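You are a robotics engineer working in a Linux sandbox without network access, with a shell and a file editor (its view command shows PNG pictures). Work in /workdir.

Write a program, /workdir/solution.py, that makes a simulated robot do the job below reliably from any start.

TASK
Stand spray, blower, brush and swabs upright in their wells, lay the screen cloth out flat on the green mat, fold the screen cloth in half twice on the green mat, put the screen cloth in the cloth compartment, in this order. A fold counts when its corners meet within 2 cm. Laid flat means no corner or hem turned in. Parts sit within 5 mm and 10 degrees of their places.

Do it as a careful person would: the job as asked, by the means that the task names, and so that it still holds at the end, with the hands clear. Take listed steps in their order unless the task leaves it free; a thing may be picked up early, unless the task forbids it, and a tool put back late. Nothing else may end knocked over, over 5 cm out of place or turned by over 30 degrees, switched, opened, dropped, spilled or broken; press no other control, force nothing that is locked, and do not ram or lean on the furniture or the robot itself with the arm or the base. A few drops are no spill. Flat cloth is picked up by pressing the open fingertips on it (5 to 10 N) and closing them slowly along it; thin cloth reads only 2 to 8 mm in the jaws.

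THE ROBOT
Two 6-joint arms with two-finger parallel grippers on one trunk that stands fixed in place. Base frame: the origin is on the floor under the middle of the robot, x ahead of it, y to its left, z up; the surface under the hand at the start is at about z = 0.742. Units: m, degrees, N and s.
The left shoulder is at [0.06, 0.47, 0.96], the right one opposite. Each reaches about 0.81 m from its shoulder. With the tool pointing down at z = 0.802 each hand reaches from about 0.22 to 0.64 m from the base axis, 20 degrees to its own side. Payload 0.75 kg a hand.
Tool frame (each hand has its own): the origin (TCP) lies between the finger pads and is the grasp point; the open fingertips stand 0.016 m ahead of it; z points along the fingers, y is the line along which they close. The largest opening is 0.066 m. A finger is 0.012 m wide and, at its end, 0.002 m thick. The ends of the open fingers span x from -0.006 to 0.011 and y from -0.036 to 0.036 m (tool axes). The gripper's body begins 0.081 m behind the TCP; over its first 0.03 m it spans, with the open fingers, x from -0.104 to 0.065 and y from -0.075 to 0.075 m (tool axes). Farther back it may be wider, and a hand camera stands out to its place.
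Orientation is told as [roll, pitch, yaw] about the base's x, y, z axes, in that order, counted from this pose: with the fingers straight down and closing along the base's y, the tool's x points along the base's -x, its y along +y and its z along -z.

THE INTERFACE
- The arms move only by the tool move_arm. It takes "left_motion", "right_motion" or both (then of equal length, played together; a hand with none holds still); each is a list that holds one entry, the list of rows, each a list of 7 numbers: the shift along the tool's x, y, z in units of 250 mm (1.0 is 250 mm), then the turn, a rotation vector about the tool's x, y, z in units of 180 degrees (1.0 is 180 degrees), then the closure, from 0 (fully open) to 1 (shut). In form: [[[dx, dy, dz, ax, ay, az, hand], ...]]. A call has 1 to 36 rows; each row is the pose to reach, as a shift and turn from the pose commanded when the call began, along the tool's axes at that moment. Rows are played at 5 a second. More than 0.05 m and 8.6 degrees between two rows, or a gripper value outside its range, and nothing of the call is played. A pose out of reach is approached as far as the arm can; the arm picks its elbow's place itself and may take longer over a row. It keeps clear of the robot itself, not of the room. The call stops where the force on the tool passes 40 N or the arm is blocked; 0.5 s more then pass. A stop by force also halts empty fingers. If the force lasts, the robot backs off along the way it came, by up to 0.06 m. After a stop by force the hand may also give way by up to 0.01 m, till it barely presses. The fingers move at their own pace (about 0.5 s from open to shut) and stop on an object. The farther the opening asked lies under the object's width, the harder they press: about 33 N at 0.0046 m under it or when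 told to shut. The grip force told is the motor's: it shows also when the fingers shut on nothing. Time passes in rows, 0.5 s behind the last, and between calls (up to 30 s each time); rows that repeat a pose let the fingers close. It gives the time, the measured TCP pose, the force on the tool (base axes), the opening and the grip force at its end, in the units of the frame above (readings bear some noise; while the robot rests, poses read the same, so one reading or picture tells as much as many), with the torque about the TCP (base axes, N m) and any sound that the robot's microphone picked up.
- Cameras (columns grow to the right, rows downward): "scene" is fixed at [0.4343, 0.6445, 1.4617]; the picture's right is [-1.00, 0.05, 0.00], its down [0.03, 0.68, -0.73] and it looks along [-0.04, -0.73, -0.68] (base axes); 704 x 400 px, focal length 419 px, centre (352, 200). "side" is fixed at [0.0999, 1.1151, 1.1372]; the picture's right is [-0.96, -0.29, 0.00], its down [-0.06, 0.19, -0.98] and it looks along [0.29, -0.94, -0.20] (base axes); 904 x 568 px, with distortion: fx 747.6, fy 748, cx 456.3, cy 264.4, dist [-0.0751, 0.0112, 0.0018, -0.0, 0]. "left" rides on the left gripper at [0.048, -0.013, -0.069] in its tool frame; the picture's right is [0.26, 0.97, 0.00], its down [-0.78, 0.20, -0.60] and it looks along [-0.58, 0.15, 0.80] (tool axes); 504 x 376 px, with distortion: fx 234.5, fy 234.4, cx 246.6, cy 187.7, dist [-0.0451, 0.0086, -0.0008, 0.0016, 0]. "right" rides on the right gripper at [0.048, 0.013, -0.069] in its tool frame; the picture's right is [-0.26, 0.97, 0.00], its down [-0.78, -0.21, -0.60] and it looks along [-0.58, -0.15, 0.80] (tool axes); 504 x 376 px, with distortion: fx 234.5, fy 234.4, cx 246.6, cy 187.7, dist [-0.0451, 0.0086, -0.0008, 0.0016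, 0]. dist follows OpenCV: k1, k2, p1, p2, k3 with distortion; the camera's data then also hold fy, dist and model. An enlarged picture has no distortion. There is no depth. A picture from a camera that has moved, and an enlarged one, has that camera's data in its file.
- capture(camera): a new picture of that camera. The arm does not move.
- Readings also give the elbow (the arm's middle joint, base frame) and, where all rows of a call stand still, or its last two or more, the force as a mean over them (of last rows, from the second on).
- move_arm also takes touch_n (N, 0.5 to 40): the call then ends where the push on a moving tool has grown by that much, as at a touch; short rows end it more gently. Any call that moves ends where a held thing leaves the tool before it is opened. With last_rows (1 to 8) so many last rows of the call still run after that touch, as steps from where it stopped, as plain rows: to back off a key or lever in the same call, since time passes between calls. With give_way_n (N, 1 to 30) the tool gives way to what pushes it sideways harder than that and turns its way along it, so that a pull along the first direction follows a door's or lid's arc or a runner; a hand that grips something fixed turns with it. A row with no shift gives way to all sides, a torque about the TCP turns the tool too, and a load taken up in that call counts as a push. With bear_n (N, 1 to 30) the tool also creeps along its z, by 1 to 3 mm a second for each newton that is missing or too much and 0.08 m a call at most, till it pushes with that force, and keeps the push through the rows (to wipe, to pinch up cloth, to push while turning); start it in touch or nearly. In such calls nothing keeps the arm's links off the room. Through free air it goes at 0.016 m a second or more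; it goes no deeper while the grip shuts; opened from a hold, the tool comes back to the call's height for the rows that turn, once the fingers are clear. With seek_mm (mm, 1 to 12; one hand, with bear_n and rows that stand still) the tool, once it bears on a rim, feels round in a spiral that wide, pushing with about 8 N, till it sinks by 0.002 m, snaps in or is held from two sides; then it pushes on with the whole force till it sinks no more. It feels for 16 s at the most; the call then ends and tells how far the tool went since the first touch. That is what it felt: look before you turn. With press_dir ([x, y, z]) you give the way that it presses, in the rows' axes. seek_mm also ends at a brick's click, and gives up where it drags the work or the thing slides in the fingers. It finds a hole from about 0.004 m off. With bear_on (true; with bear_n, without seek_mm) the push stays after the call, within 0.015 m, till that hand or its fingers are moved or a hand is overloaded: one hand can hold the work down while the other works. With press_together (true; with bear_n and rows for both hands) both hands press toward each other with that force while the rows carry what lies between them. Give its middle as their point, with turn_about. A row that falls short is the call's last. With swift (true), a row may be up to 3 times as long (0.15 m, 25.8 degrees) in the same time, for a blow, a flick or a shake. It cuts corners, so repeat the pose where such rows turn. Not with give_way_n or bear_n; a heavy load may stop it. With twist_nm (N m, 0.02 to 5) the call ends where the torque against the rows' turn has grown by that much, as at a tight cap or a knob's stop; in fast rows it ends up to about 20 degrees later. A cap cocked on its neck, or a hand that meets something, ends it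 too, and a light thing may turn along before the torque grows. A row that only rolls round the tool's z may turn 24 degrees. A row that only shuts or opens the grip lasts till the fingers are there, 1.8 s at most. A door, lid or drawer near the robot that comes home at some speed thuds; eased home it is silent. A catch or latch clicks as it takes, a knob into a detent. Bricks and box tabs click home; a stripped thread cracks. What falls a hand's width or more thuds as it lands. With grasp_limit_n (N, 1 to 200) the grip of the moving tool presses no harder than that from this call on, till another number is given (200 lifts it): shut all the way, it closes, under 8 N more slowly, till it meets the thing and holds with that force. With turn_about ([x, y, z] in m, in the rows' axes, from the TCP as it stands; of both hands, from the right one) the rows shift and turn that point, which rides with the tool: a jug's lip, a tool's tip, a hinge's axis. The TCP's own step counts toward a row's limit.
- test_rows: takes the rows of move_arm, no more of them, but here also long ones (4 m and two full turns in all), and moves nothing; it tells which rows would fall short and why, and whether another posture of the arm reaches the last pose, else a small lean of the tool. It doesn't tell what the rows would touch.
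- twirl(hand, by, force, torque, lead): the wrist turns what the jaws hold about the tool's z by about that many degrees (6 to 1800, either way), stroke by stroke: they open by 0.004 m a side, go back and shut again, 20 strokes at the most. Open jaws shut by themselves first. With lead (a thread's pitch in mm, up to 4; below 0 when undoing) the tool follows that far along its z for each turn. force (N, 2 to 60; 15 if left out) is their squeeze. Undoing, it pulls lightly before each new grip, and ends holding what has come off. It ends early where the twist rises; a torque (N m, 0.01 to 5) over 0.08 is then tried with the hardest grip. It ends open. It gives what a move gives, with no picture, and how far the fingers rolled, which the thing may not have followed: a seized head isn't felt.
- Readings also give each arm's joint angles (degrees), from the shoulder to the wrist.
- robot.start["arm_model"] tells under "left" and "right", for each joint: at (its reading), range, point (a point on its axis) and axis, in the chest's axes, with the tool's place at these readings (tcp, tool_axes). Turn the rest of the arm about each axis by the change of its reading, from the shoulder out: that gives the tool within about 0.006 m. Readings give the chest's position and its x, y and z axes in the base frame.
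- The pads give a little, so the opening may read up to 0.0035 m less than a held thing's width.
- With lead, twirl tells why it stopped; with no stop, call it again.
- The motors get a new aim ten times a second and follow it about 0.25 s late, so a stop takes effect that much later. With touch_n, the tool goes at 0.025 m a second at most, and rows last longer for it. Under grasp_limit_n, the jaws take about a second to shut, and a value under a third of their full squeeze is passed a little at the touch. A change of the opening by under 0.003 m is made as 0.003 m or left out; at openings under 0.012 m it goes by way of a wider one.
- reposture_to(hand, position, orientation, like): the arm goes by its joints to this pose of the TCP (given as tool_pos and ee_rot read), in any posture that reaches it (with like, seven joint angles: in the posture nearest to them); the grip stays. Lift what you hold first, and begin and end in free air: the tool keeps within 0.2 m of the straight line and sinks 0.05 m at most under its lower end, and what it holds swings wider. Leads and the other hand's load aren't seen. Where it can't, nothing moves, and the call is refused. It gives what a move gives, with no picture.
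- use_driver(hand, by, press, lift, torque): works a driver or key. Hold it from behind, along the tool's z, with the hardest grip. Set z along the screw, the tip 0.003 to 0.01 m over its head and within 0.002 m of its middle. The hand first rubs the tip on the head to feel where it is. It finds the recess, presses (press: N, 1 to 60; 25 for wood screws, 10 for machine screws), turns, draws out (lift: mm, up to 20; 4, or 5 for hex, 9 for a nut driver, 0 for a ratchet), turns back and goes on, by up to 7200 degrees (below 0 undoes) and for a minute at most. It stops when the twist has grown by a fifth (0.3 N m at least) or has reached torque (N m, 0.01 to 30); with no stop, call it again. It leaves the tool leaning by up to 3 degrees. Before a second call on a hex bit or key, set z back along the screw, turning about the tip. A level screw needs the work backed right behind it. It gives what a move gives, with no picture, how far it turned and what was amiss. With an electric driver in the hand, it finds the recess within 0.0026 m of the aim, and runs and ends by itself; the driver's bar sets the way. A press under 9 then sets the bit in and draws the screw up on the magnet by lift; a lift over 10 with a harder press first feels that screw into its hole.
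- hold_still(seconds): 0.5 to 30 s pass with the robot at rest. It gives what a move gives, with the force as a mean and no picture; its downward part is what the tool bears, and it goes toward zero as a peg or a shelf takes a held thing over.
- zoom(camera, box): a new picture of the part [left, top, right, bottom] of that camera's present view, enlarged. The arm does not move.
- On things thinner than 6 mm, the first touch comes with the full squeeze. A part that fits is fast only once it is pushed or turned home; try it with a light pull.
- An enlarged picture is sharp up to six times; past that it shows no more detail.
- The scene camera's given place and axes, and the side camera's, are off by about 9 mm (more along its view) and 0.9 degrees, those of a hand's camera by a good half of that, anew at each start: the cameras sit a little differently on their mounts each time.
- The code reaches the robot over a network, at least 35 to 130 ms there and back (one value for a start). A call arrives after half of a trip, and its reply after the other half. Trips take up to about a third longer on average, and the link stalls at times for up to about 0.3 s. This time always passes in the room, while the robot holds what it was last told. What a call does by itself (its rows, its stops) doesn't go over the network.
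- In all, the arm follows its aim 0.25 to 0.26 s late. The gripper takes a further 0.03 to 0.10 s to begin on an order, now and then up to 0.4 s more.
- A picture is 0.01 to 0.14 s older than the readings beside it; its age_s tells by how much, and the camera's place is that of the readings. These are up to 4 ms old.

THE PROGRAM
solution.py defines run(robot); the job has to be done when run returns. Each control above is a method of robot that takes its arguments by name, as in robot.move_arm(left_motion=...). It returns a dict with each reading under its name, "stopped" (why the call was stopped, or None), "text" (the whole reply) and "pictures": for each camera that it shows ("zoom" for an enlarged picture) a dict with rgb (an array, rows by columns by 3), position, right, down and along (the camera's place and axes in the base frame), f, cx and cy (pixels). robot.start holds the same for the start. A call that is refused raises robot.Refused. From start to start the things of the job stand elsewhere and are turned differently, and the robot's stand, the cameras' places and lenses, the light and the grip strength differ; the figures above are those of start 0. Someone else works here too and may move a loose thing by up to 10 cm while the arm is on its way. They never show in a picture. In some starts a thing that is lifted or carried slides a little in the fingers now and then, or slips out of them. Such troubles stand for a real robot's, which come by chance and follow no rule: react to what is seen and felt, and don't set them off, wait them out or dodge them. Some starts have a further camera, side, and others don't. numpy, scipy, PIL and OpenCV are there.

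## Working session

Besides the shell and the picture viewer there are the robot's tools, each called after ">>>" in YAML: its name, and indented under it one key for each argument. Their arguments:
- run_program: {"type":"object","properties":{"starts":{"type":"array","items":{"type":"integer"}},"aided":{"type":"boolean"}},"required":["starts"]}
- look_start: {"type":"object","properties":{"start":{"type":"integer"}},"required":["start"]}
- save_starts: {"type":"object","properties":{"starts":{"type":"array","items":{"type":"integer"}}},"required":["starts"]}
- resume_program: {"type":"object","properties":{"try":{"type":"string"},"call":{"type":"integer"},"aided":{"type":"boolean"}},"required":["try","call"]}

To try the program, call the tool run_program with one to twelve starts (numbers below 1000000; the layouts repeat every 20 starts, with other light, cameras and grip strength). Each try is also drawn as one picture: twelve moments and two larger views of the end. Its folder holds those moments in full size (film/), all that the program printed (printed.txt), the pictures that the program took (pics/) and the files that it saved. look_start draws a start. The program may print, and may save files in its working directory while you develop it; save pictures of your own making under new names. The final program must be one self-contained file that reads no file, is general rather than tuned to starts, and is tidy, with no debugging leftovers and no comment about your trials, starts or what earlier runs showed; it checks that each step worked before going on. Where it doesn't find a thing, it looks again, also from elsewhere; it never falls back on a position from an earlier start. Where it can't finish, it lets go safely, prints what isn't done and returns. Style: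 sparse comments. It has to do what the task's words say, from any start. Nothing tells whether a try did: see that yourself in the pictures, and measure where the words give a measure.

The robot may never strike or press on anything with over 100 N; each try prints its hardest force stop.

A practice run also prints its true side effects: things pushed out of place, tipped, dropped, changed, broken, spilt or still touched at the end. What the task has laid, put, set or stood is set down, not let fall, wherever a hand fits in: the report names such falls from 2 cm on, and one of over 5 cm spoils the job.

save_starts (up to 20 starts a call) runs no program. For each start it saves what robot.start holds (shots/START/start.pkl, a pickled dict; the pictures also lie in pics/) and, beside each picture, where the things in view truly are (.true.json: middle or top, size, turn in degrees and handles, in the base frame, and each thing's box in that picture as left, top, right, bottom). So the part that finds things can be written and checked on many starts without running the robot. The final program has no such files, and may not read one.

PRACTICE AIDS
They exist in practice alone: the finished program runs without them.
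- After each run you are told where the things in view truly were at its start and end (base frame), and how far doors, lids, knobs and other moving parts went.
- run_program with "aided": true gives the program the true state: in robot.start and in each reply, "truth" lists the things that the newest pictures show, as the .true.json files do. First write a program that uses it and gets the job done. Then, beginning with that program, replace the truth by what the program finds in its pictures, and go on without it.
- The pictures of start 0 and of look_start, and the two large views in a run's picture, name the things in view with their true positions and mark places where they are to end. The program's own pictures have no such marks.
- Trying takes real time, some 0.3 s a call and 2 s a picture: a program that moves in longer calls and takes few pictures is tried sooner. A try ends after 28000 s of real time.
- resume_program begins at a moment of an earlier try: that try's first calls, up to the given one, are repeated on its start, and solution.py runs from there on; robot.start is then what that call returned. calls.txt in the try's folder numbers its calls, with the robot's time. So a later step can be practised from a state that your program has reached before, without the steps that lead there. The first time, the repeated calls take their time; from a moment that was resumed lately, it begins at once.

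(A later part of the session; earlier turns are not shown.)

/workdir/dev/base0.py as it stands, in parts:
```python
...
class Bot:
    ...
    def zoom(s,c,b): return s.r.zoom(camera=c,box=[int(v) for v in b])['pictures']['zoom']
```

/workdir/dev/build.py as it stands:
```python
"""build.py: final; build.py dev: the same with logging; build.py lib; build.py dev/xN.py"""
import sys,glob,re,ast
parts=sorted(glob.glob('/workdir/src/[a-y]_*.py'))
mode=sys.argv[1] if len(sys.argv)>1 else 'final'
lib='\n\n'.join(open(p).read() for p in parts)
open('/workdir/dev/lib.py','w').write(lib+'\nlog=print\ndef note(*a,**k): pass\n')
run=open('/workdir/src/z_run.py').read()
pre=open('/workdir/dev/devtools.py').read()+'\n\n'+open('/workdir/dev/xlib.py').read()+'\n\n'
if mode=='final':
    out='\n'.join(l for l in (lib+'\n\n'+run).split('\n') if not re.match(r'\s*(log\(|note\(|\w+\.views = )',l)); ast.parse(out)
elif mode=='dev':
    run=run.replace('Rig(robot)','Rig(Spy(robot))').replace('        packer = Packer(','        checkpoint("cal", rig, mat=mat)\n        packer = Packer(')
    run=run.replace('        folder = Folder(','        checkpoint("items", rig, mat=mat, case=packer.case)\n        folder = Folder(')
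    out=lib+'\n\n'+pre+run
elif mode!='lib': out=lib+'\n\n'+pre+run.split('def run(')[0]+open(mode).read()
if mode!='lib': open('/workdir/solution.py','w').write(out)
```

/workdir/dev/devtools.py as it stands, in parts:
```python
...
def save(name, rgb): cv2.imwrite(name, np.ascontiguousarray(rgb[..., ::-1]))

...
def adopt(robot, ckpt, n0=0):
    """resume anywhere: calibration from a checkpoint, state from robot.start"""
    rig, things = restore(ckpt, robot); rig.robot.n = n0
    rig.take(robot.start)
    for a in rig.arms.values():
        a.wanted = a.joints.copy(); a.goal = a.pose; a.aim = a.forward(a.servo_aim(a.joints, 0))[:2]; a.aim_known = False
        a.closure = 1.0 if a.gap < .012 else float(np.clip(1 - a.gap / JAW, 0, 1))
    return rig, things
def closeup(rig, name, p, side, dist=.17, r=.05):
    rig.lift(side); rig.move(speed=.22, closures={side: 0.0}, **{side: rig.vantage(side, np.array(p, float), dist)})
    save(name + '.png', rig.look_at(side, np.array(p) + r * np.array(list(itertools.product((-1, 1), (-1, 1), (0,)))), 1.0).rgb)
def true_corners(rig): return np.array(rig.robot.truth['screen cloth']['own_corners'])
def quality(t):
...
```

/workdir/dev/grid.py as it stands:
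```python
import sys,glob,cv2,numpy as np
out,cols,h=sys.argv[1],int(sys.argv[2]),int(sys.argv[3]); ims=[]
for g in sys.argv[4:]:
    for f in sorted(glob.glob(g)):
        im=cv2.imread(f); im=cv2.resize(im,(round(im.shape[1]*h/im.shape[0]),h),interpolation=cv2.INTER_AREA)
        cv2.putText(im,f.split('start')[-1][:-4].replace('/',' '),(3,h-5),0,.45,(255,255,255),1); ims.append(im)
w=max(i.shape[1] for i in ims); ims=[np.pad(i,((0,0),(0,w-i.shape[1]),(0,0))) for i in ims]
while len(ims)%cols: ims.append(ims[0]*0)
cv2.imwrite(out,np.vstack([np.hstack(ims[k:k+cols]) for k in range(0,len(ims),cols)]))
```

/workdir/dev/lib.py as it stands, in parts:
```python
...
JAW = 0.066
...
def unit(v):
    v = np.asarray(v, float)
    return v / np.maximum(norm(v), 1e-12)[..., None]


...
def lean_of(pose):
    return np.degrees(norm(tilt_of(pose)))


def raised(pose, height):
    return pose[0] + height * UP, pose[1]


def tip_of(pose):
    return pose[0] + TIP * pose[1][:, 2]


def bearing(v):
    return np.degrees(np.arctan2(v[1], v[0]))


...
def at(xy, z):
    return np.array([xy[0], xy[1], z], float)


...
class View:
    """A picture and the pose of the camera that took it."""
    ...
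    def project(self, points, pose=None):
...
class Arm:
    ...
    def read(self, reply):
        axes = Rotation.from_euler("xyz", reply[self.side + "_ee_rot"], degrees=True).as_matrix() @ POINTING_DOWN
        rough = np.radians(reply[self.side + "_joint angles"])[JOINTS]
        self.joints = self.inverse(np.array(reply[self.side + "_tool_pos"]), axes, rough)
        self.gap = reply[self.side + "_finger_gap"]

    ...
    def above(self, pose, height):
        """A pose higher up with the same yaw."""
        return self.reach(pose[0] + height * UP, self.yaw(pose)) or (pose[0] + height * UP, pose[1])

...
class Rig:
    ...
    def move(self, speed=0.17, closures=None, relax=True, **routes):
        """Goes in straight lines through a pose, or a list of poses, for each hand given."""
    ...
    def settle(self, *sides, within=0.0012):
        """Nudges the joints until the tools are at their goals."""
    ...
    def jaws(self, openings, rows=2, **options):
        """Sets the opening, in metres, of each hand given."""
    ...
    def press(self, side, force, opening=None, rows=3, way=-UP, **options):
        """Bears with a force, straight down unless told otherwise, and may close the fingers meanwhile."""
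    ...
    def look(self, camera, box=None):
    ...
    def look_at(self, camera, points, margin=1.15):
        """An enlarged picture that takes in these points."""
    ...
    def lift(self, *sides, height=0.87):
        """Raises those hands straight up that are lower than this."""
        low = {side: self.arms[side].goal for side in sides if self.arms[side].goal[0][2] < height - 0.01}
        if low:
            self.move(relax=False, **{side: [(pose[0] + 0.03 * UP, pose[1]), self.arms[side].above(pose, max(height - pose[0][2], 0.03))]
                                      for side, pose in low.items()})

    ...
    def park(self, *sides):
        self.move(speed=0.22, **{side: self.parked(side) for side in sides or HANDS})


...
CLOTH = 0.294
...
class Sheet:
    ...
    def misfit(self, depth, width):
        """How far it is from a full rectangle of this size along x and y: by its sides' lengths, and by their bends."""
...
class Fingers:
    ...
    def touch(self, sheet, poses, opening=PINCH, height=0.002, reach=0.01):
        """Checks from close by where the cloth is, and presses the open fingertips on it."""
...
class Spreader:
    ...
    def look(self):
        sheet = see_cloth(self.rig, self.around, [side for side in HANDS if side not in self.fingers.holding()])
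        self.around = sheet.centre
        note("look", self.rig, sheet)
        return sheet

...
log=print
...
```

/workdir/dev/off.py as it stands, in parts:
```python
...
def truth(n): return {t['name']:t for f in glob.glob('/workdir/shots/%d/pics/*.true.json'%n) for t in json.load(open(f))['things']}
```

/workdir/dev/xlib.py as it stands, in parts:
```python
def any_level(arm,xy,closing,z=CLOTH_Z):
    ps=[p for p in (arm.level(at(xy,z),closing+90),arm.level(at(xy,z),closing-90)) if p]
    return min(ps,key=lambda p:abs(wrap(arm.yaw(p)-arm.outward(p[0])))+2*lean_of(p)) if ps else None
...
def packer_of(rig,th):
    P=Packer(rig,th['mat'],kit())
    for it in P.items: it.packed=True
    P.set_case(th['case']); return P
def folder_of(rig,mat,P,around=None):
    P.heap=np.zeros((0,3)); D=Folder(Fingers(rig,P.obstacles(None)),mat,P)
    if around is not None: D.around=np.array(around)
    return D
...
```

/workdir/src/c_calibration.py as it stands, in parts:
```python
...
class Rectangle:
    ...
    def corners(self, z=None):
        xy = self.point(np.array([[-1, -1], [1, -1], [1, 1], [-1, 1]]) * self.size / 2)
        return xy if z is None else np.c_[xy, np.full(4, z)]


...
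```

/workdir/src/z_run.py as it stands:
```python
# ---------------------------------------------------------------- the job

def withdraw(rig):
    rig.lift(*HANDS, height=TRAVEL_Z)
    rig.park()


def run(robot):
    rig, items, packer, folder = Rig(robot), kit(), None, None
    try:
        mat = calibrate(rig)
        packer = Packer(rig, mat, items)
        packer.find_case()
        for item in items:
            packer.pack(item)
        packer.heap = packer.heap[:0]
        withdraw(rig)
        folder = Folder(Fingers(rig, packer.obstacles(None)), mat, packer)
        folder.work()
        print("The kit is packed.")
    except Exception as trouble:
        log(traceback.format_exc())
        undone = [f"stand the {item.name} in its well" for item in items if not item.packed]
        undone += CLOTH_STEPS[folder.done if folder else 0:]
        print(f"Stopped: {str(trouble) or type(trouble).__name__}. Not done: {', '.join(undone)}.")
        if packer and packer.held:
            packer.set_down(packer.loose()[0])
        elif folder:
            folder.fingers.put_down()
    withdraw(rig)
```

View /workdir/tmp/g.png

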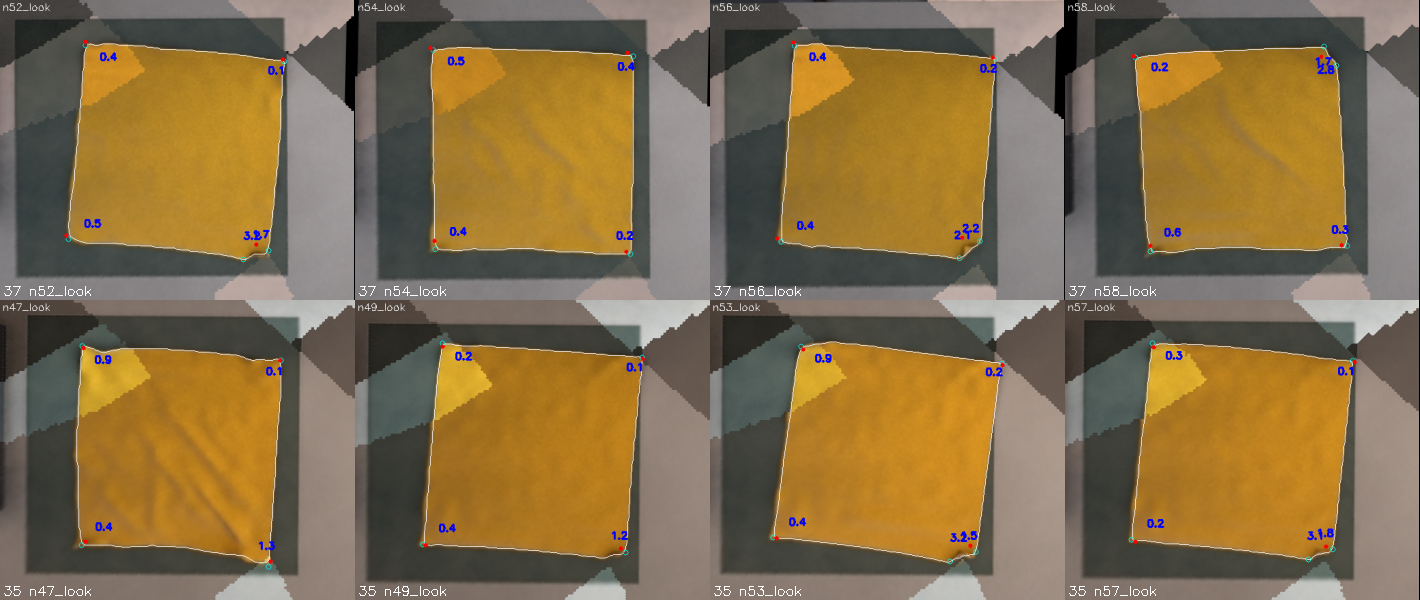

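View /workdir/runs/060_start37/film.png

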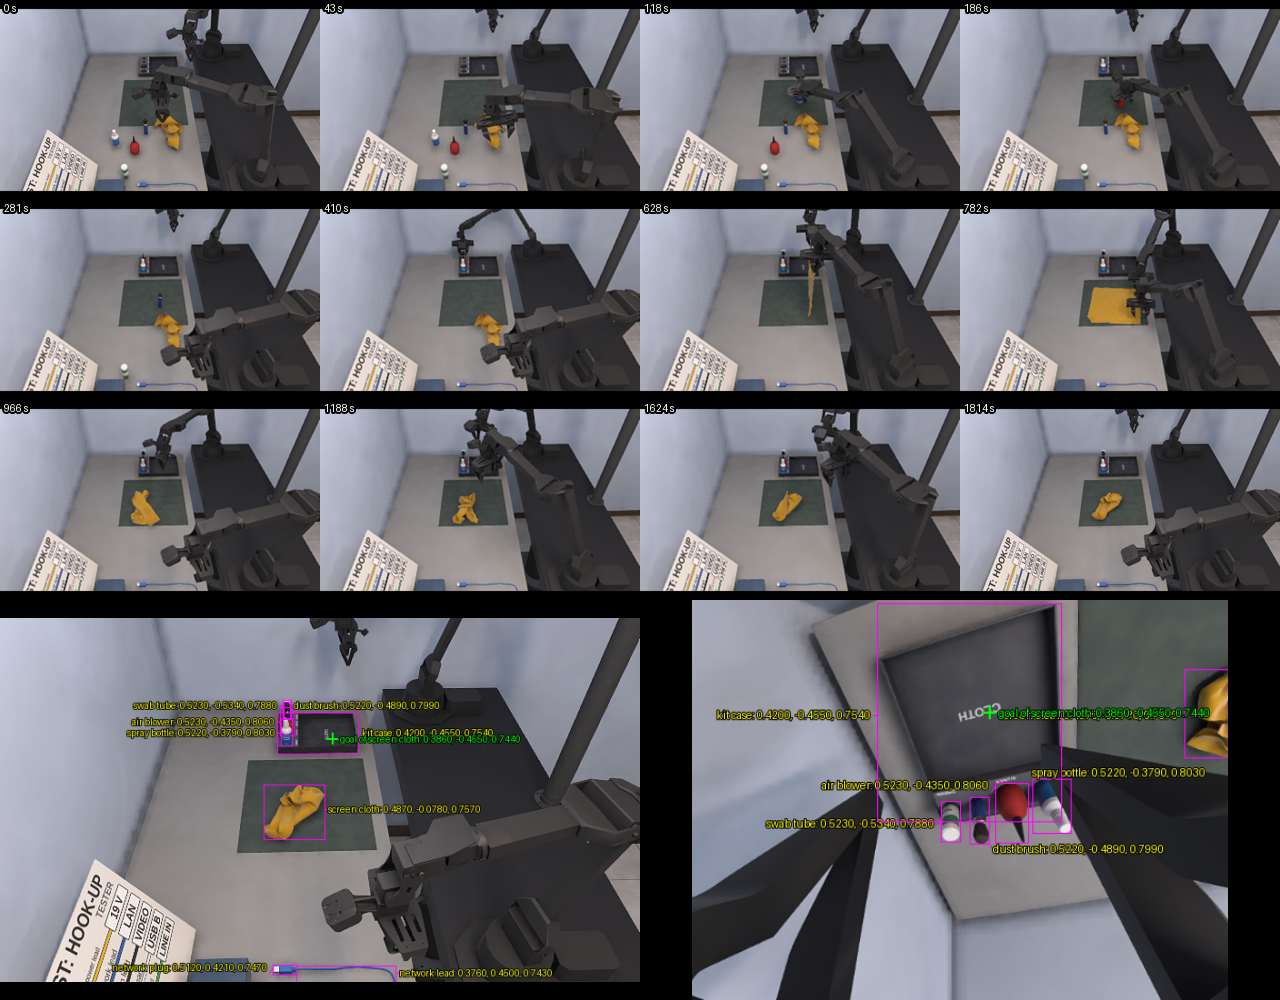

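```bash
cd /workdir && sed -n 436,452p runs/060_start37/calls.txt | cut -c1-300; sed -n 183,216p runs/060_start37/log.txt | cut -c1-260; grep -n "def hand_boxes" -A32 src/f_wells.py
```

```text
436 832.8 s capture
437 832.9 s zoom
438 838.6 s move_arm
439 838.7 s capture
440 838.9 s capture
441 841.3 s move_arm
442 842.1 s reposture_to
443 843.0 s reposture_to
444 844.5 s move_arm
445 846.0 s move_arm
446 847.4 s move_arm
447 848.2 s reposture_to
448 849.3 s move_arm
449 850.5 s move_arm
450 851.7 s move_arm
451 853.8 s move_arm
452 855.6 s move_arm
n58_look c 437 t 832.5 w 1464 [[0.329, -0.258, 0.748], [0.33, 0.018, 0.743], [0.607, 0.048, 0.746], [0.608, -0.233, 0.76]] 0.98 FLAT sides [-14, -18, -15, -13] z [6, 1, 4, 18] top 18 [0.0661, 0.0661] ('area 0.989', [0.3, 0.299])
misfit 0.294 0.294 [0.012 0.016] 2.5
  plan 6.97 2.39 [('Vertex', array([0.608, 0.056]), 0.28), ('Vertex', array([ 0.616, -0.233]), 0.61)] turn 2
  plan 4.04 3.05 [('Hold', array([ 0.318, -0.014]), 1.12), ('Vertex', array([ 0.331, -0.256]), 0.24)] turn -2
  plan 4.19 3.18 [('Hold', array([ 0.318, -0.024]), 1.08), ('Vertex', array([ 0.331, -0.256]), 0.24)] turn -2
  plan 4.23 3.22 [('Hold', array([ 0.318, -0.034]), 1.0), ('Vertex', array([ 0.331, -0.256]), 0.24)] turn -3
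  plan 4.3 3.32 [('Vertex', array([0.316, 0.021]), 1.73), ('Vertex', array([ 0.331, -0.256]), 0.24)] turn 0
  plan 4.52 3.51 [('Hold', array([ 0.318, -0.044]), 1.02), ('Vertex', array([ 0.331, -0.256]), 0.24)] turn -3
   [438] move_arm stopped: stopped in row 10 (left hand): the force on the tool passed its limit at 40 N (the readings are from after the stop) (hand on the other arm); the commanded pose is now the measured one
shift [0.    0.001] 0.9 80
shift [ 0.    -0.001] 0.87 83
   [448] move_arm stopped: stopped in row 4 (right hand): the force on the tool passed its limit at 40 N (the readings are from after the stop) (hand on the other arm); the commanded pose is now the measured one
   [451] move_arm stopped: stopped in row 3 (left hand): the force on the tool passed its limit at 40 N (the readings are from after the stop) (hand on the other arm); the commanded pose is now the measured one
   [453] move_arm stopped: stopped in row 5 (left hand): the held thing left the tool; the commanded pose is now the measured one
pinched [('left', 0.0022), ('right', 0.0028)]
span 0.23618642613025034 [0.0022, 0.0028]
n59_hung c 460 t 873.3 w 1557 [[0.366, -0.229, 1.069], [0.357, 0.058, 1.055], [0.37, 0.046, 0.794], [0.375, -0.239, 0.811]] 0.08  [0.0022, 0.0028] 
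n60_look c 472 t 896.0 w 1605 [[0.613, -0.219, 0.743], [0.572, 0.056, 0.759], [0.311, 0.051, 0.743], [0.346, -0.234, 0.743]] 0.97 FLAT sides [-27, -16, -32, -7] z [1, 17, 1, 1] top 17 [0.0661, 0.0655] ('area 0.967', [0.29, 0.297])
misfit 0.294 0.294 [0.015 0.017] 3.7
  plan 3.77 2.78 [('Vertex', array([0.315, 0.055]), 0.19), ('Hold', array([ 0.328, -0.181]), 1.03)] turn 0
  plan 9.59 2.79 [('Vertex', array([0.315, 0.055]), 0.19), ('Hold', array([0.549, 0.071]), 1.02)] turn -93
  plan 6.95 2.79 [('Hold', array([0.549, 0.071]), 1.02), ('Vertex', array([0.315, 0.055]), 0.19)] turn 87
  plan 3.95 2.95 [('Vertex', array([0.315, 0.055]), 0.19), ('Hold', array([ 0.327, -0.171]), 1.0)] turn 0
  plan 3.97 2.97 [('Vertex', array([0.315, 0.055]), 0.19), ('Hold', array([ 0.329, -0.191]), 1.25)] turn 0
  plan 9.76 3.14 [('Vertex', array([0.315, 0.055]), 0.19), ('Hold', array([0.539, 0.069]), 1.07)] turn -93
shift [0. 0.] 0.89 83
shift [-0.001 -0.001] 0.87 78
   [482] move_arm stopped: stopped in row 3 (right hand): the force on the tool passed its limit at 40 N (the readings are from after the stop) (hand on the other arm); the commanded pose is now the measured one
   [487] move_arm stopped: stopped in row 2 (left hand): the force on the tool passed its limit at 40 N (the readings are from after the stop) (hand on the other arm); the commanded pose is now the measured one
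pinched [('left', 0.0022), ('right', 0.0022)]
   [493] move_arm stopped: stopped in row 8 (left hand): the force on the tool passed its limit at 40 N (the readings are from after the stop); the commanded pose is now the measured one
LOST ['File "solution.py", line 1887, in lay_by_best', 'File "solution.py", line 1856, in hang_and_lay', 'File "solution.py", line 1738, in carry']
   [496] move_arm stopped: stopped in row 9 (left hand): the force on the tool passed its limit at 40 N (the readings are from after the stop) (hand on the other arm); the commanded pose is now the measured one
n61_look c 507 t 940.1 w 1698 [[0.471, -0.195, 0.743], [0.564, 0.05, 0.758], [0.467, 0.083, 0.762], [0.477, -0.183, 0.751]] 0.4  [0.0661, 0.0661] ('area 0.389', [0.173, 0.29])
13:def hand_boxes(opening):
14-    """Low and high corners, in tool axes, of boxes around the body, the camera and the fingers."""
15-    boxes = [((-0.104, -0.075, -0.3), (0.065, 0.075, -0.081)), ((0.028, -0.04, -0.09), (0.07, 0.04, -0.05))]
16-    for back in np.arange(0.006, 0.1, 0.012):
17-        half = opening / 2 + 0.003 + 0.42 * back
18-        boxes.append(((-0.006 - 0.1 * back, -half, TIP - back - 0.006), (0.009 + 0.1 * back, half, TIP - back + 0.006)))
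19-    return np.moveaxis(np.array(boxes), 1, 0)
20-
21-
22-def room(poses, opening, points):
23-    """The least distance that the hand keeps from these points, and its body and camera from the table."""
24-    low, high = hand_boxes(opening)
25-    least = 0.05
26-    for position, axes in poses:
27-        local = ((points[norm(points - position) < 0.24] - position) @ axes)[:, None]
28-        lowest = position[2] + np.minimum(low[:2] * axes[2], high[:2] * axes[2]).sum(1).min()
29-        least = min(least, lowest - MAT_Z, np.maximum(low - local, local - high).max(2).min(initial=1))
30-    return least
31-
32-
33-def backed(pose, distance):
34-    return pose[0] - distance * pose[1][:, 2], pose[1]
35-
36-
37-def way_in(pose):
38-    """From travelling height to a pose, the last stretch along the fingers."""
39-    hover = backed(pose, HOVER)
40-    return [raised(hover, max(0.0, TRAVEL_Z - hover[0][2])), hover, backed(pose, HOVER / 2), pose]
41-
42-
43-def heap_in(views):
44-    """Points that are yellow in every view that shows them."""
45-    points = np.moveaxis(np.mgrid[0.22:0.7:0.012, -0.3:0.5:0.012, 0.75:0.83:0.012], 0, -1).reshape(-1, 3)
```

```bash
cd /workdir && for s in 35 39 45 49 38 36 43; do echo == $s; grep -n -B7 "other arm" runs/060_start$s/log.txt | grep -E "plan|other arm|span|pinched" | cut -c1-200 | sed 's/the force on the tool passed its limit at//; s/(the readings are from after the stop)//; s/; the commanded.*//; s/array//g' | awk '!/plan/{if(p)print p; p=""; print; next}{if(!p)p=$0}' | head -12; done
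```

```text
== 35
174-  plan 3.85 2.55 [('Vertex', ([0.336, 0.089]), 0.22), ('Vertex', ([ 0.311, -0.205]), 0.95)] turn 8
181:   [448] move_arm stopped: stopped in row 3 (right hand):  40 N  (hand on the other arm)
215-  plan 4.46 3.44 [('Hold', ([ 0.325, -0.014]), 1.09), ('Vertex', ([ 0.314, -0.239]), 0.26)] turn 3
221:   [528] move_arm stopped: stopped in row 8 (left hand):  40 N  (hand on the other arm)
224:   [534] reposture_to stopped: stopped (left hand):  40 N  (hand on the other arm)
225:   [538] move_arm stopped: stopped in row 4 (left hand):  40 N  (hand on the other arm)
226:   [540] move_arm stopped: stopped in row 3 (left hand):  40 N  (hand on the other arm)
235-  plan 5.11 4.09 [('Hold', ([ 0.321, -0.018]), 1.08), ('Vertex', ([ 0.308, -0.233]), 0.53)] turn 4
240:   [588] move_arm stopped: stopped in row 8 (left hand):  40 N  (hand on the other arm)
243:   [593] move_arm stopped: stopped in row 9 (left hand):  40 N  (hand on the other arm)
355-  plan 5.81 0.8 [('Vertex', ([0.608, 0.048]), 0.37), ('Vertex', ([0.317, 0.061]), 0.23)] turn 95
362:   [898] move_arm stopped: stopped in row 3 (right hand):  41 N  (hand on the other arm)
== 39
155-  plan 10.01 3.0 [('Hold', ([0.597, 0.036]), 1.15), ('Vertex', ([0.365, 0.07 ]), 0.15)] turn 98
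162:   [417] move_arm note: left hand out of reach, approached as far as the arm can: row 7 (row 7: the arm would meet the other arm; short by 0.011 m and 1.0 degrees)
163:   [419] move_arm note: left hand out of reach, approached as far as the arm can: row 1 (row 1: the arm would meet the other arm; short by 0.012 m and 1.0 degrees)
164:   [420] move_arm note: left hand out of reach, approached as far as the arm can: row 1 (row 1: the arm would meet the other arm; short by 0.017 m and 2.0 degrees) | right hand out of reach, appro
165:   [421] move_arm note: left hand out of reach, approached as far as the arm can: row 1 (row 1: the arm would meet the other arm; short by 0.018 m and 2.0 degrees)
167:   [427] move_arm note: left hand out of reach, approached as far as the arm can: row 1 (row 1: the arm would meet the other arm; short by 0.023 m and 2.0 degrees) | right hand out of reach, appro
168:   [428] move_arm note: right hand out of reach, approached as far as the arm can: row 1 (row 1: the arm would meet the other arm; short by 0.017 m and 1.0 degrees)
302-  plan 6.1 5.1 [('Vertex', ([0.328, 0.01 ]), 0.81), ('Hold', ([ 0.351, -0.206]), 1.28)] turn -3
308:   [794] move_arm stopped: stopped in row 10 (left hand):  40 N  (hand on the other arm)
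311:   [803] move_arm stopped: stopped in row 3 (right hand):  40 N  (hand on the other arm)
312:   [806] move_arm stopped: stopped in row 3 (left hand):  40 N  (hand on the other arm)
314-pinched [('left', 0.0021), ('right', 0.0)]
== 45
159-  plan 9.61 2.98 [('Vertex', ([0.336, 0.07 ]), 0.24), ('Hold', ([0.561, 0.058]), 1.0)] turn -87
166:   [433] move_arm stopped: stopped in row 3 (right hand):  40 N  (hand on the other arm)
167:   [434] move_arm stopped: stopped in row 3 (left hand):  40 N  (hand on the other arm)
177-  plan 10.22 4.65 [('Hold', ([0.622, 0.002]), 1.14), ('Vertex', ([ 0.61 , -0.232]), 0.41)] turn 6
184:   [489] move_arm stopped: stopped in row 3 (left hand):  40 N  (hand on the other arm)
185:   [492] move_arm stopped: stopped in row 3 (left hand):  40 N  (hand on the other arm)
244-  plan 4.1 3.08 [('Hold', ([ 0.324, -0.003]), 1.11), ('Vertex', ([ 0.324, -0.242]), 0.27)] turn 0
251:   [636] move_arm stopped: stopped in row 3 (left hand):  40 N  (hand on the other arm)
350-  plan 4.0 2.98 [('Hold', ([ 0.367, -0.001]), 1.07), ('Vertex', ([ 0.348, -0.222]), 0.1)] turn 5
357:   [866] reposture_to stopped: stopped (left hand):  40 N  (hand on the other arm)
358:   [871] move_arm stopped: stopped in row 4 (left hand):  40 N  (hand on the other arm)
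368-  plan 4.9 3.96 [('Hold', ([ 0.366, -0.001]), 1.32), ('Vertex', ([ 0.342, -0.211]), 0.2)] turn 6
== 49
== 38
== 36
== 43
```

```bash
cd /workdir
cat > dev/x31.py <<'E'
def low_look(rig,name,p):
    ims=[rig.look_at('scene',np.array(p)+.04*np.array(list(itertools.product((-1,1),(-1,1),(0,)))),1.0).rgb[:,152:552]]
    if 'side' in rig.robot.start['pictures']:
        v = View(rig.robot.start['pictures']['side']); q = v.project(np.array(p)); z=rig.robot.zoom(camera='side', box=[int(a) for a in np.r_[q - [75, 47], q + [75, 47]]])['pictures']['zoom']['rgb']
        ims.append(cv2.resize(z,(636,400)))
    save(name+'.png',np.hstack(ims)); log(name,quality(rig.robot.truth['screen cloth']),(true_corners(rig)*1000).round().astype(int).tolist())
def sweep(rig,side,corner,out,start=.034,h=.003,press=0):
    a=rig.arms[side]; pose=any_level(a,corner-out*start,bearing(out))
    rig.lift(side)
    rig.move(speed=.22,closures={side:1-.004/JAW},**{side:[a.above(pose,.1),raised(pose,.025)]}); rig.settle(side,within=.0015)
    rig.move(speed=.06,**{side:raised(pose,h)}); rig.settle(side,within=.001)
    log('sweep at',tip_of(a.pose),lean_of(pose))
    rig.jaws({side:JAW},rows=6)
    if press: rig.press(side,press)
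    rig.lift(side)
def run(robot):
    rig,th=adopt(robot,'/workdir/runs/060_start37/items.ckpt',354); mat=th['mat']; P=packer_of(rig,th); D=folder_of(rig,mat,P,[.46,-.09])
    sheet=D.look(); C=sheet.corners(); c=C[1,1]; out=unit(c-sheet.box.centre); p=at(c-out*.02,.745)
    rig.park(); low_look(rig,'a0',p); closeup(rig,'b0',p,'left',.15,.045)
    sweep(rig,'left',c,out); rig.park('left'); low_look(rig,'a1',p)
    sweep(rig,'left',c,out,start=.045,press=5); rig.park('left'); low_look(rig,'a2',p);  closeup(rig,'b2',p,'left',.15,.045)
    rig.park('left')
    c=C[1,0]; out=unit(c-sheet.box.centre); p=at(c-out*.02,.745); low_look(rig,'a3',p)
    sweep(rig,'right',c,out); rig.park('right'); low_look(rig,'a4',p)
    sheet=D.look(); log(sheet.misfit(CLOTH,CLOTH))
E
python3 dev/build.py dev/x31.py
```

```text
(no output)
```

>>> resume_program:
  try: "060_start37"
  call: 354
  aided: true

```text
start 37: the program ran to its end; ended at 751 s after 59 calls; force stops 0; side effects: none; picture: runs/061_start37/film.png
truly, at the start (base frame, m): spray bottle middle [0.646, 0.205, 0.799], turned -66.0 degrees; air blower middle [0.552, 0.247, 0.802], turned -117.0 degrees; dust brush middle [0.5, 0.131, 0.795], turned -88.0 degrees; swab tube middle [0.588, 0.377, 0.784], turned 38.0 degrees; screen cloth middle [0.372, 0.136, 0.764], its own corners [[0.331, 0.237, 0.741], [0.36, 0.126, 0.741], [0.465, 0.096, 0.748], [0.306, 0.131, 0.741]], 18% lying open; green mat top [0.46, -0.12, 0.742], turned 90.0 degrees; cloth compartment top [0.386, -0.455, 0.744], turned -90.0 degrees; network plug middle [0.512, 0.421, 0.747], turned -90.0 degrees; network lead middle [0.376, 0.45, 0.743]; network plug middle [0.512, 0.479, 0.747], turned -90.0 degrees;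 sound plug middle [0.513, 0.546, 0.745], turned -90.0 degrees; sound lead middle [0.376, 0.575, 0.743]
truly, at the end (base frame, m): spray bottle middle [0.522, -0.379, 0.803], turned 173.0 degrees; air blower middle [0.523, -0.435, 0.806], turned -148.0 degrees; dust brush middle [0.522, -0.489, 0.799], turned -106.0 degrees; swab tube middle [0.523, -0.534, 0.788], turned -68.0 degrees; screen cloth middle [0.476, -0.069, 0.744], its own corners [[0.606, -0.228, 0.743], [0.626, 0.057, 0.76], [0.348, 0.091, 0.749], [0.318, -0.197, 0.743]], 99% lying open; green mat top [0.46, -0.12, 0.742], turned 90.0 degrees; cloth compartment top [0.386, -0.455, 0.744], turned -90.0 degrees
```

```bash
cd /workdir && cat runs/061_start37/log.txt | cut -c1-220; python3 dev/grid.py tmp/g.png 3 260 runs/061_start37/a[012].png runs/061_start37/b[02].png runs/061_start37/a[34].png
```

```text
n01_look c 360 t 663.0 w 955 [[0.592, -0.239, 0.743], [0.605, 0.04, 0.762], [0.333, 0.079, 0.749], [0.307, -0.211, 0.743]] 0.99 FLAT sides [-8, -14, -19, -3] z [1, 20, 7, 1] top 20 [0.0661, 0.0661] ('area 0.995', [0.299,
a0 FLAT sides [-8, -14, -19, -3] z [1, 20, 7, 1] top 20 [[592, -239, 743], [605, 40, 762], [333, 79, 749], [307, -211, 743]]
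sweep at [0.602 0.037 0.748] 32.0
a1 FLAT sides [-4, -8, -12, -4] z [1, 17, 7, 1] top 17 [[603, -230, 743], [625, 55, 759], [345, 88, 749], [315, -200, 743]]
sweep at [0.594 0.031 0.748] 29.999999999999996
a2 FLAT sides [-4, -8, -14, -4] z [1, 18, 7, 1] top 18 [[606, -228, 743], [626, 57, 760], [348, 91, 749], [318, -197, 743]]
a3 FLAT sides [-4, -8, -14, -4] z [1, 18, 7, 1] top 18 [[606, -228, 743], [626, 57, 760], [348, 91, 749], [318, -197, 743]]
sweep at [ 0.574 -0.21   0.746] 0.0
a4 FLAT sides [-4, -8, -14, -4] z [1, 18, 7, 1] top 18 [[606, -228, 743], [626, 57, 760], [348, 91, 749], [318, -197, 743]]
n02_look c 413 t 750.8 w 1066 [[0.606, -0.228, 0.743], [0.626, 0.057, 0.76], [0.348, 0.091, 0.749], [0.318, -0.197, 0.743]] 0.99 FLAT sides [-4, -8, -14, -4] z [1, 18, 7, 1] top 18 [0.0661, 0.0658] ('area 1.000', [0.3, 0
(np.float64(0.006779073359938381), np.float64(0.007975922513039883))
```

View /workdir/tmp/g.png

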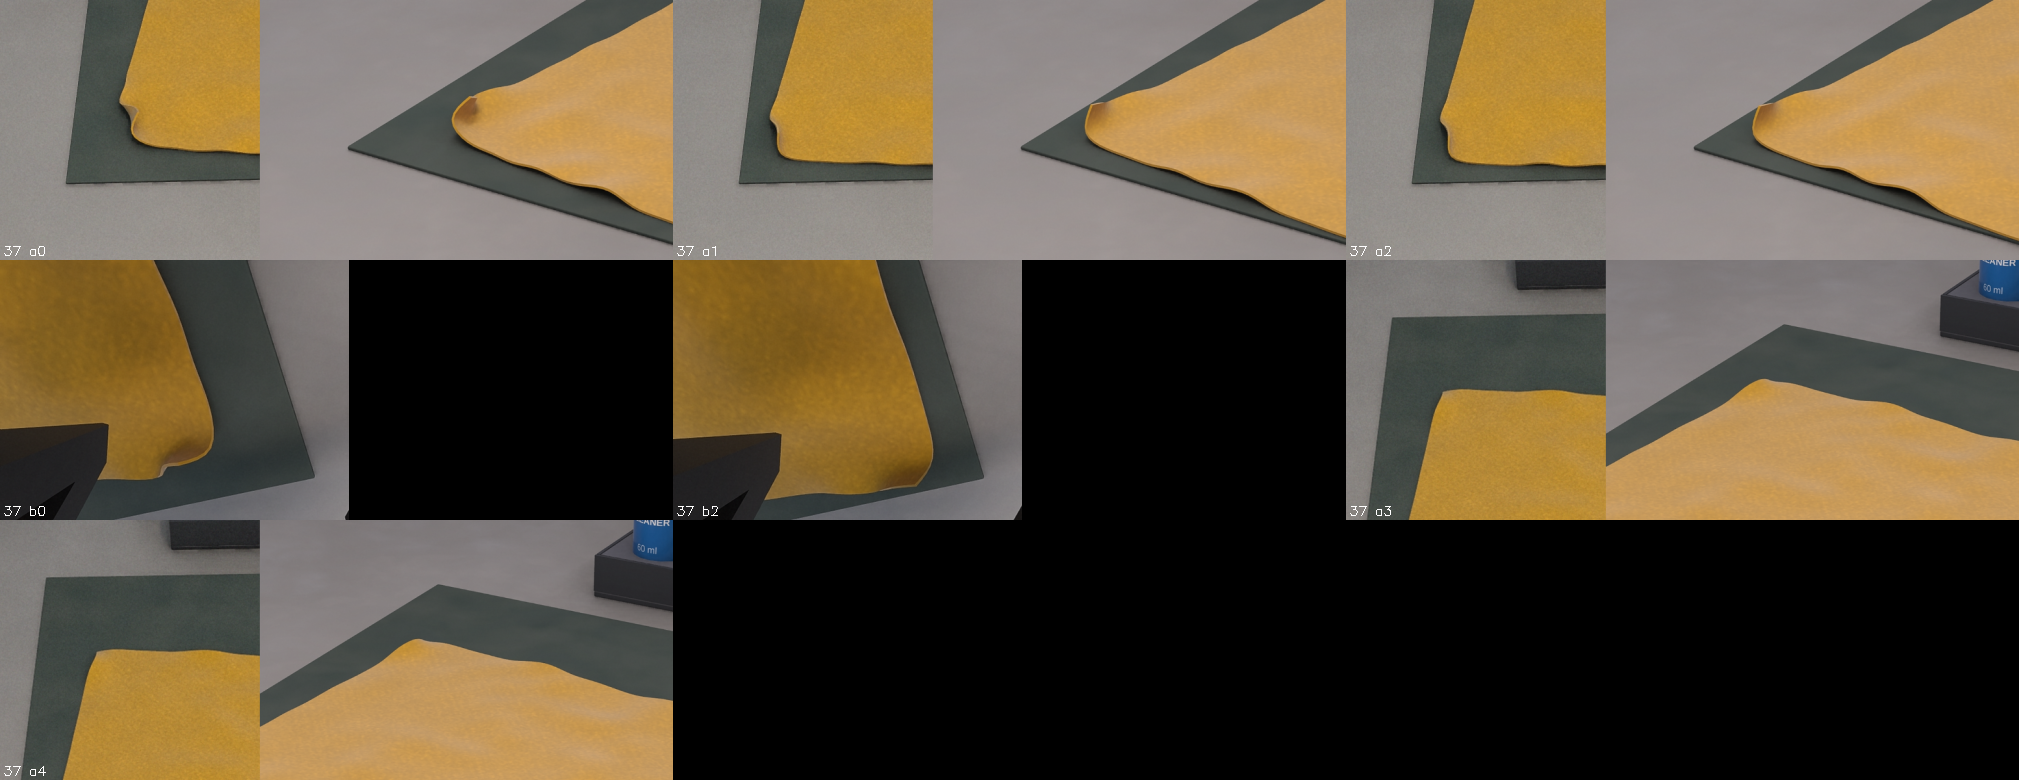

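```bash
cd /workdir && python3 - <<'E'
s=open('dev/x31.py').read()
s=s[:s.index('def run(')]+'''
def run(robot):
    rig,th=adopt(robot,'/workdir/runs/060_start37/items.ckpt',354); mat=th['mat']; P=packer_of(rig,th); D=folder_of(rig,mat,P,[.46,-.09])
    sheet=D.look(); C=sheet.corners(); c=C[1,1]; out=unit(c-sheet.box.centre); p=at(c-out*.02,.745)
    r=rig.arms['right']; a=rig.arms['left']
    hold=any_level(r,sheet.box.centre-[.02,.05],135); touch(rig,'right',hold,.03,0); rig.press('right',8,bear_on=True)
    for k,(end,force) in enumerate(((.012,10),(.004,10),(-.02,0))):
        pose=any_level(a,c-out*.045,bearing(out))
        rig.move(speed=.22,closures={'left':1.0},left=[a.above(pose,.1),raised(pose,.025)]); rig.settle('left',within=.0015)
        rig.move(speed=.06,left=raised(pose,.004)); rig.settle('left',within=.001)
        rig.move(speed=.03,left=(raised(pose,.003)[0]+at(out*(.045-end),0),pose[1])); rig.settle('left',within=.001)
        log('at',tip_of(a.pose),c)
        if force: rig.press('left',force,rows=15)
        low_look(rig,'p%d'%k,p)
        rig.move(speed=.06,left=raised(a.goal,.03)); rig.park('left'); low_look(rig,'a%d'%k,p)
    rig.lift('right')
    sheet=D.look(); log(sheet.misfit(CLOTH,CLOTH))
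'''
open('dev/x31.py','w').write(s)
E
python3 dev/build.py dev/x31.py
```

```text
(no output)
```

>>> resume_program:
  try: "060_start37"
  call: 354
  aided: true

```text
start 37: the program ran to its end; ended at 752 s after 67 calls; force stops 1, the hardest at 40 N; side effects: none; picture: runs/062_start37/film.png
truly, at the start (base frame, m): spray bottle middle [0.646, 0.205, 0.799], turned -66.0 degrees; air blower middle [0.552, 0.247, 0.802], turned -117.0 degrees; dust brush middle [0.5, 0.131, 0.795], turned -88.0 degrees; swab tube middle [0.588, 0.377, 0.784], turned 38.0 degrees; screen cloth middle [0.372, 0.136, 0.764], its own corners [[0.331, 0.237, 0.741], [0.36, 0.126, 0.741], [0.465, 0.096, 0.748], [0.306, 0.131, 0.741]], 18% lying open; green mat top [0.46, -0.12, 0.742], turned 90.0 degrees; cloth compartment top [0.386, -0.455, 0.744], turned -90.0 degrees; network plug middle [0.512, 0.421, 0.747], turned -90.0 degrees; network lead middle [0.376, 0.45, 0.743]; network plug middle [0.512, 0.479, 0.747], turned -90.0 degrees; sound plug middle [0.513, 0.546, 0.745], turned -90.0 degrees; sound lead middle [0.376, 0.575, 0.743]
truly, at the end (base frame, m): spray bottle middle [0.522, -0.379, 0.803], turned 173.0 degrees; air blower middle [0.523, -0.435, 0.806], turned -148.0 degrees; dust brush middle [0.522, -0.489, 0.799], turned -106.0 degrees; swab tube middle [0.523, -0.534, 0.788], turned -68.0 degrees; screen cloth middle [0.472, -0.074, 0.745], its own corners [[0.606, -0.21, 0.743], [0.618, 0.051, 0.759], [0.359, 0.084, 0.749], [0.316, -0.2, 0.743]], 90% lying open; green mat top [0.46, -0.12, 0.742], turned 90.0 degrees; cloth compartment top [0.386, -0.455, 0.744], turned -90.0 degrees; network lead middle [0.376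, 0.45, 0.743]; network plug middle [0.512, 0.479, 0.747], turned -90.0 degrees; network plug middle [0.512, 0.421, 0.747], turned -90.0 degrees
```

```bash
cd /workdir && cat runs/062_start37/log.txt | cut -c1-220; python3 dev/grid.py tmp/g.png 2 240 runs/062_start37/{p0,a0,p1,a1,p2,a2}.png
```

```text
n01_look c 360 t 663.0 w 5 [[0.592, -0.239, 0.743], [0.605, 0.04, 0.762], [0.333, 0.079, 0.749], [0.307, -0.211, 0.743]] 0.99 FLAT sides [-8, -14, -19, -3] z [1, 20, 7, 1] top 20 [0.0661, 0.0661] ('area 0.996', [0.299, 0
at [0.621 0.049 0.756] [0.628 0.059]
   [375] move_arm note: left hand out of reach, approached as far as the arm can: row 4 (row 4: joint 2 at its end (1 is at the shoulder); short by 0.0 m and 0.0 degrees)
p0 FLAT sides [-3, -14, -14, -7] z [1, 12, 7, 1] top 12 [[600, -227, 743], [625, 52, 754], [347, 81, 749], [310, -204, 743]]
a0 FLAT sides [-3, -16, -23, -7] z [1, 17, 7, 1] top 17 [[600, -227, 743], [616, 50, 759], [347, 81, 749], [310, -204, 743]]
   [389] move_arm note: left hand out of reach, approached as far as the arm can: row 1 (row 1: joint 2 at its end (1 is at the shoulder); short by 0.008 m and 1.0 degrees)
   [390] move_arm note: left hand out of reach, approached as far as the arm can: row 1 (row 1: joint 2 at its end (1 is at the shoulder); short by 0.01 m and 1.0 degrees)
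   [391] move_arm note: left hand out of reach, approached as far as the arm can: row 1 (row 1: joint 2 at its end (1 is at the shoulder); short by 0.017 m and 2.0 degrees)
   [392] move_arm note: left hand out of reach, approached as far as the arm can: row 1 (row 1: joint 2 at its end (1 is at the shoulder); short by 0.021 m and 2.0 degrees)
at [0.624 0.058 0.746] [0.628 0.059]
   [393] move_arm note: left hand out of reach, approached as far as the arm can: row 4 (row 4: joint 2 at its end (1 is at the shoulder); short by 0.0 m and 0.0 degrees)
p1 FLAT sides [-3, -16, -12, -6] z [1, 6, 7, 1] top 11 [[601, -224, 743], [630, 52, 748], [350, 82, 749], [311, -203, 743]]
a1 FLAT sides [-3, -19, -23, -6] z [1, 17, 7, 1] top 17 [[601, -224, 743], [619, 50, 759], [350, 82, 749], [311, -203, 743]]
   [404] move_arm note: left hand out of reach, approached as far as the arm can: row 8 (row 8: joint 2 at its end (1 is at the shoulder); short by 0.007 m and 0.0 degrees)
   [405] move_arm note: left hand out of reach, approached as far as the arm can: row 1 (row 1: joint 2 at its end (1 is at the shoulder); short by 0.01 m and 1.0 degrees)
   [406] move_arm note: left hand out of reach, approached as far as the arm can: row 1 (row 1: joint 2 at its end (1 is at the shoulder); short by 0.012 m and 1.0 degrees)
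   [407] move_arm note: left hand out of reach, approached as far as the arm can: row 1 (row 1: joint 2 at its end (1 is at the shoulder); short by 0.012 m and 1.0 degrees)
   [408] move_arm stopped: stopped in row 2 (left hand): the force on the tool passed its limit at 40 N (the readings are from after the stop); the commanded pose is now the measured one
   [408] move_arm note: left hand out of reach, approached as far as the arm can: row 1 (row 1: joint 2 at its end (1 is at the shoulder); short by 0.01 m and 1.0 degrees)
at [0.626 0.073 0.748] [0.628 0.059]
p2 FLAT sides [-3, -12, -19, -8] z [1, 12, 7, 1] top 13 [[607, -208, 743], [636, 72, 754], [361, 82, 749], [316, -200, 743]]
a2 FLAT sides [-4, -32, -33, -7] z [1, 17, 7, 1] top 17 [[606, -210, 743], [618, 51, 759], [359, 84, 749], [316, -200, 743]]
n02_look c 421 t 751.4 w 199 [[0.606, -0.21, 0.743], [0.618, 0.051, 0.759], [0.359, 0.084, 0.749], [0.316, -0.2, 0.743]] 0.9 FLAT sides [-4, -32, -33, -7] z [1, 17, 7, 1] top 17 [0.0, 0.0661] ('area 0.911', [0.292, 0.297
(np.float64(0.031198458823369524), np.float64(0.013902588119647154))
```

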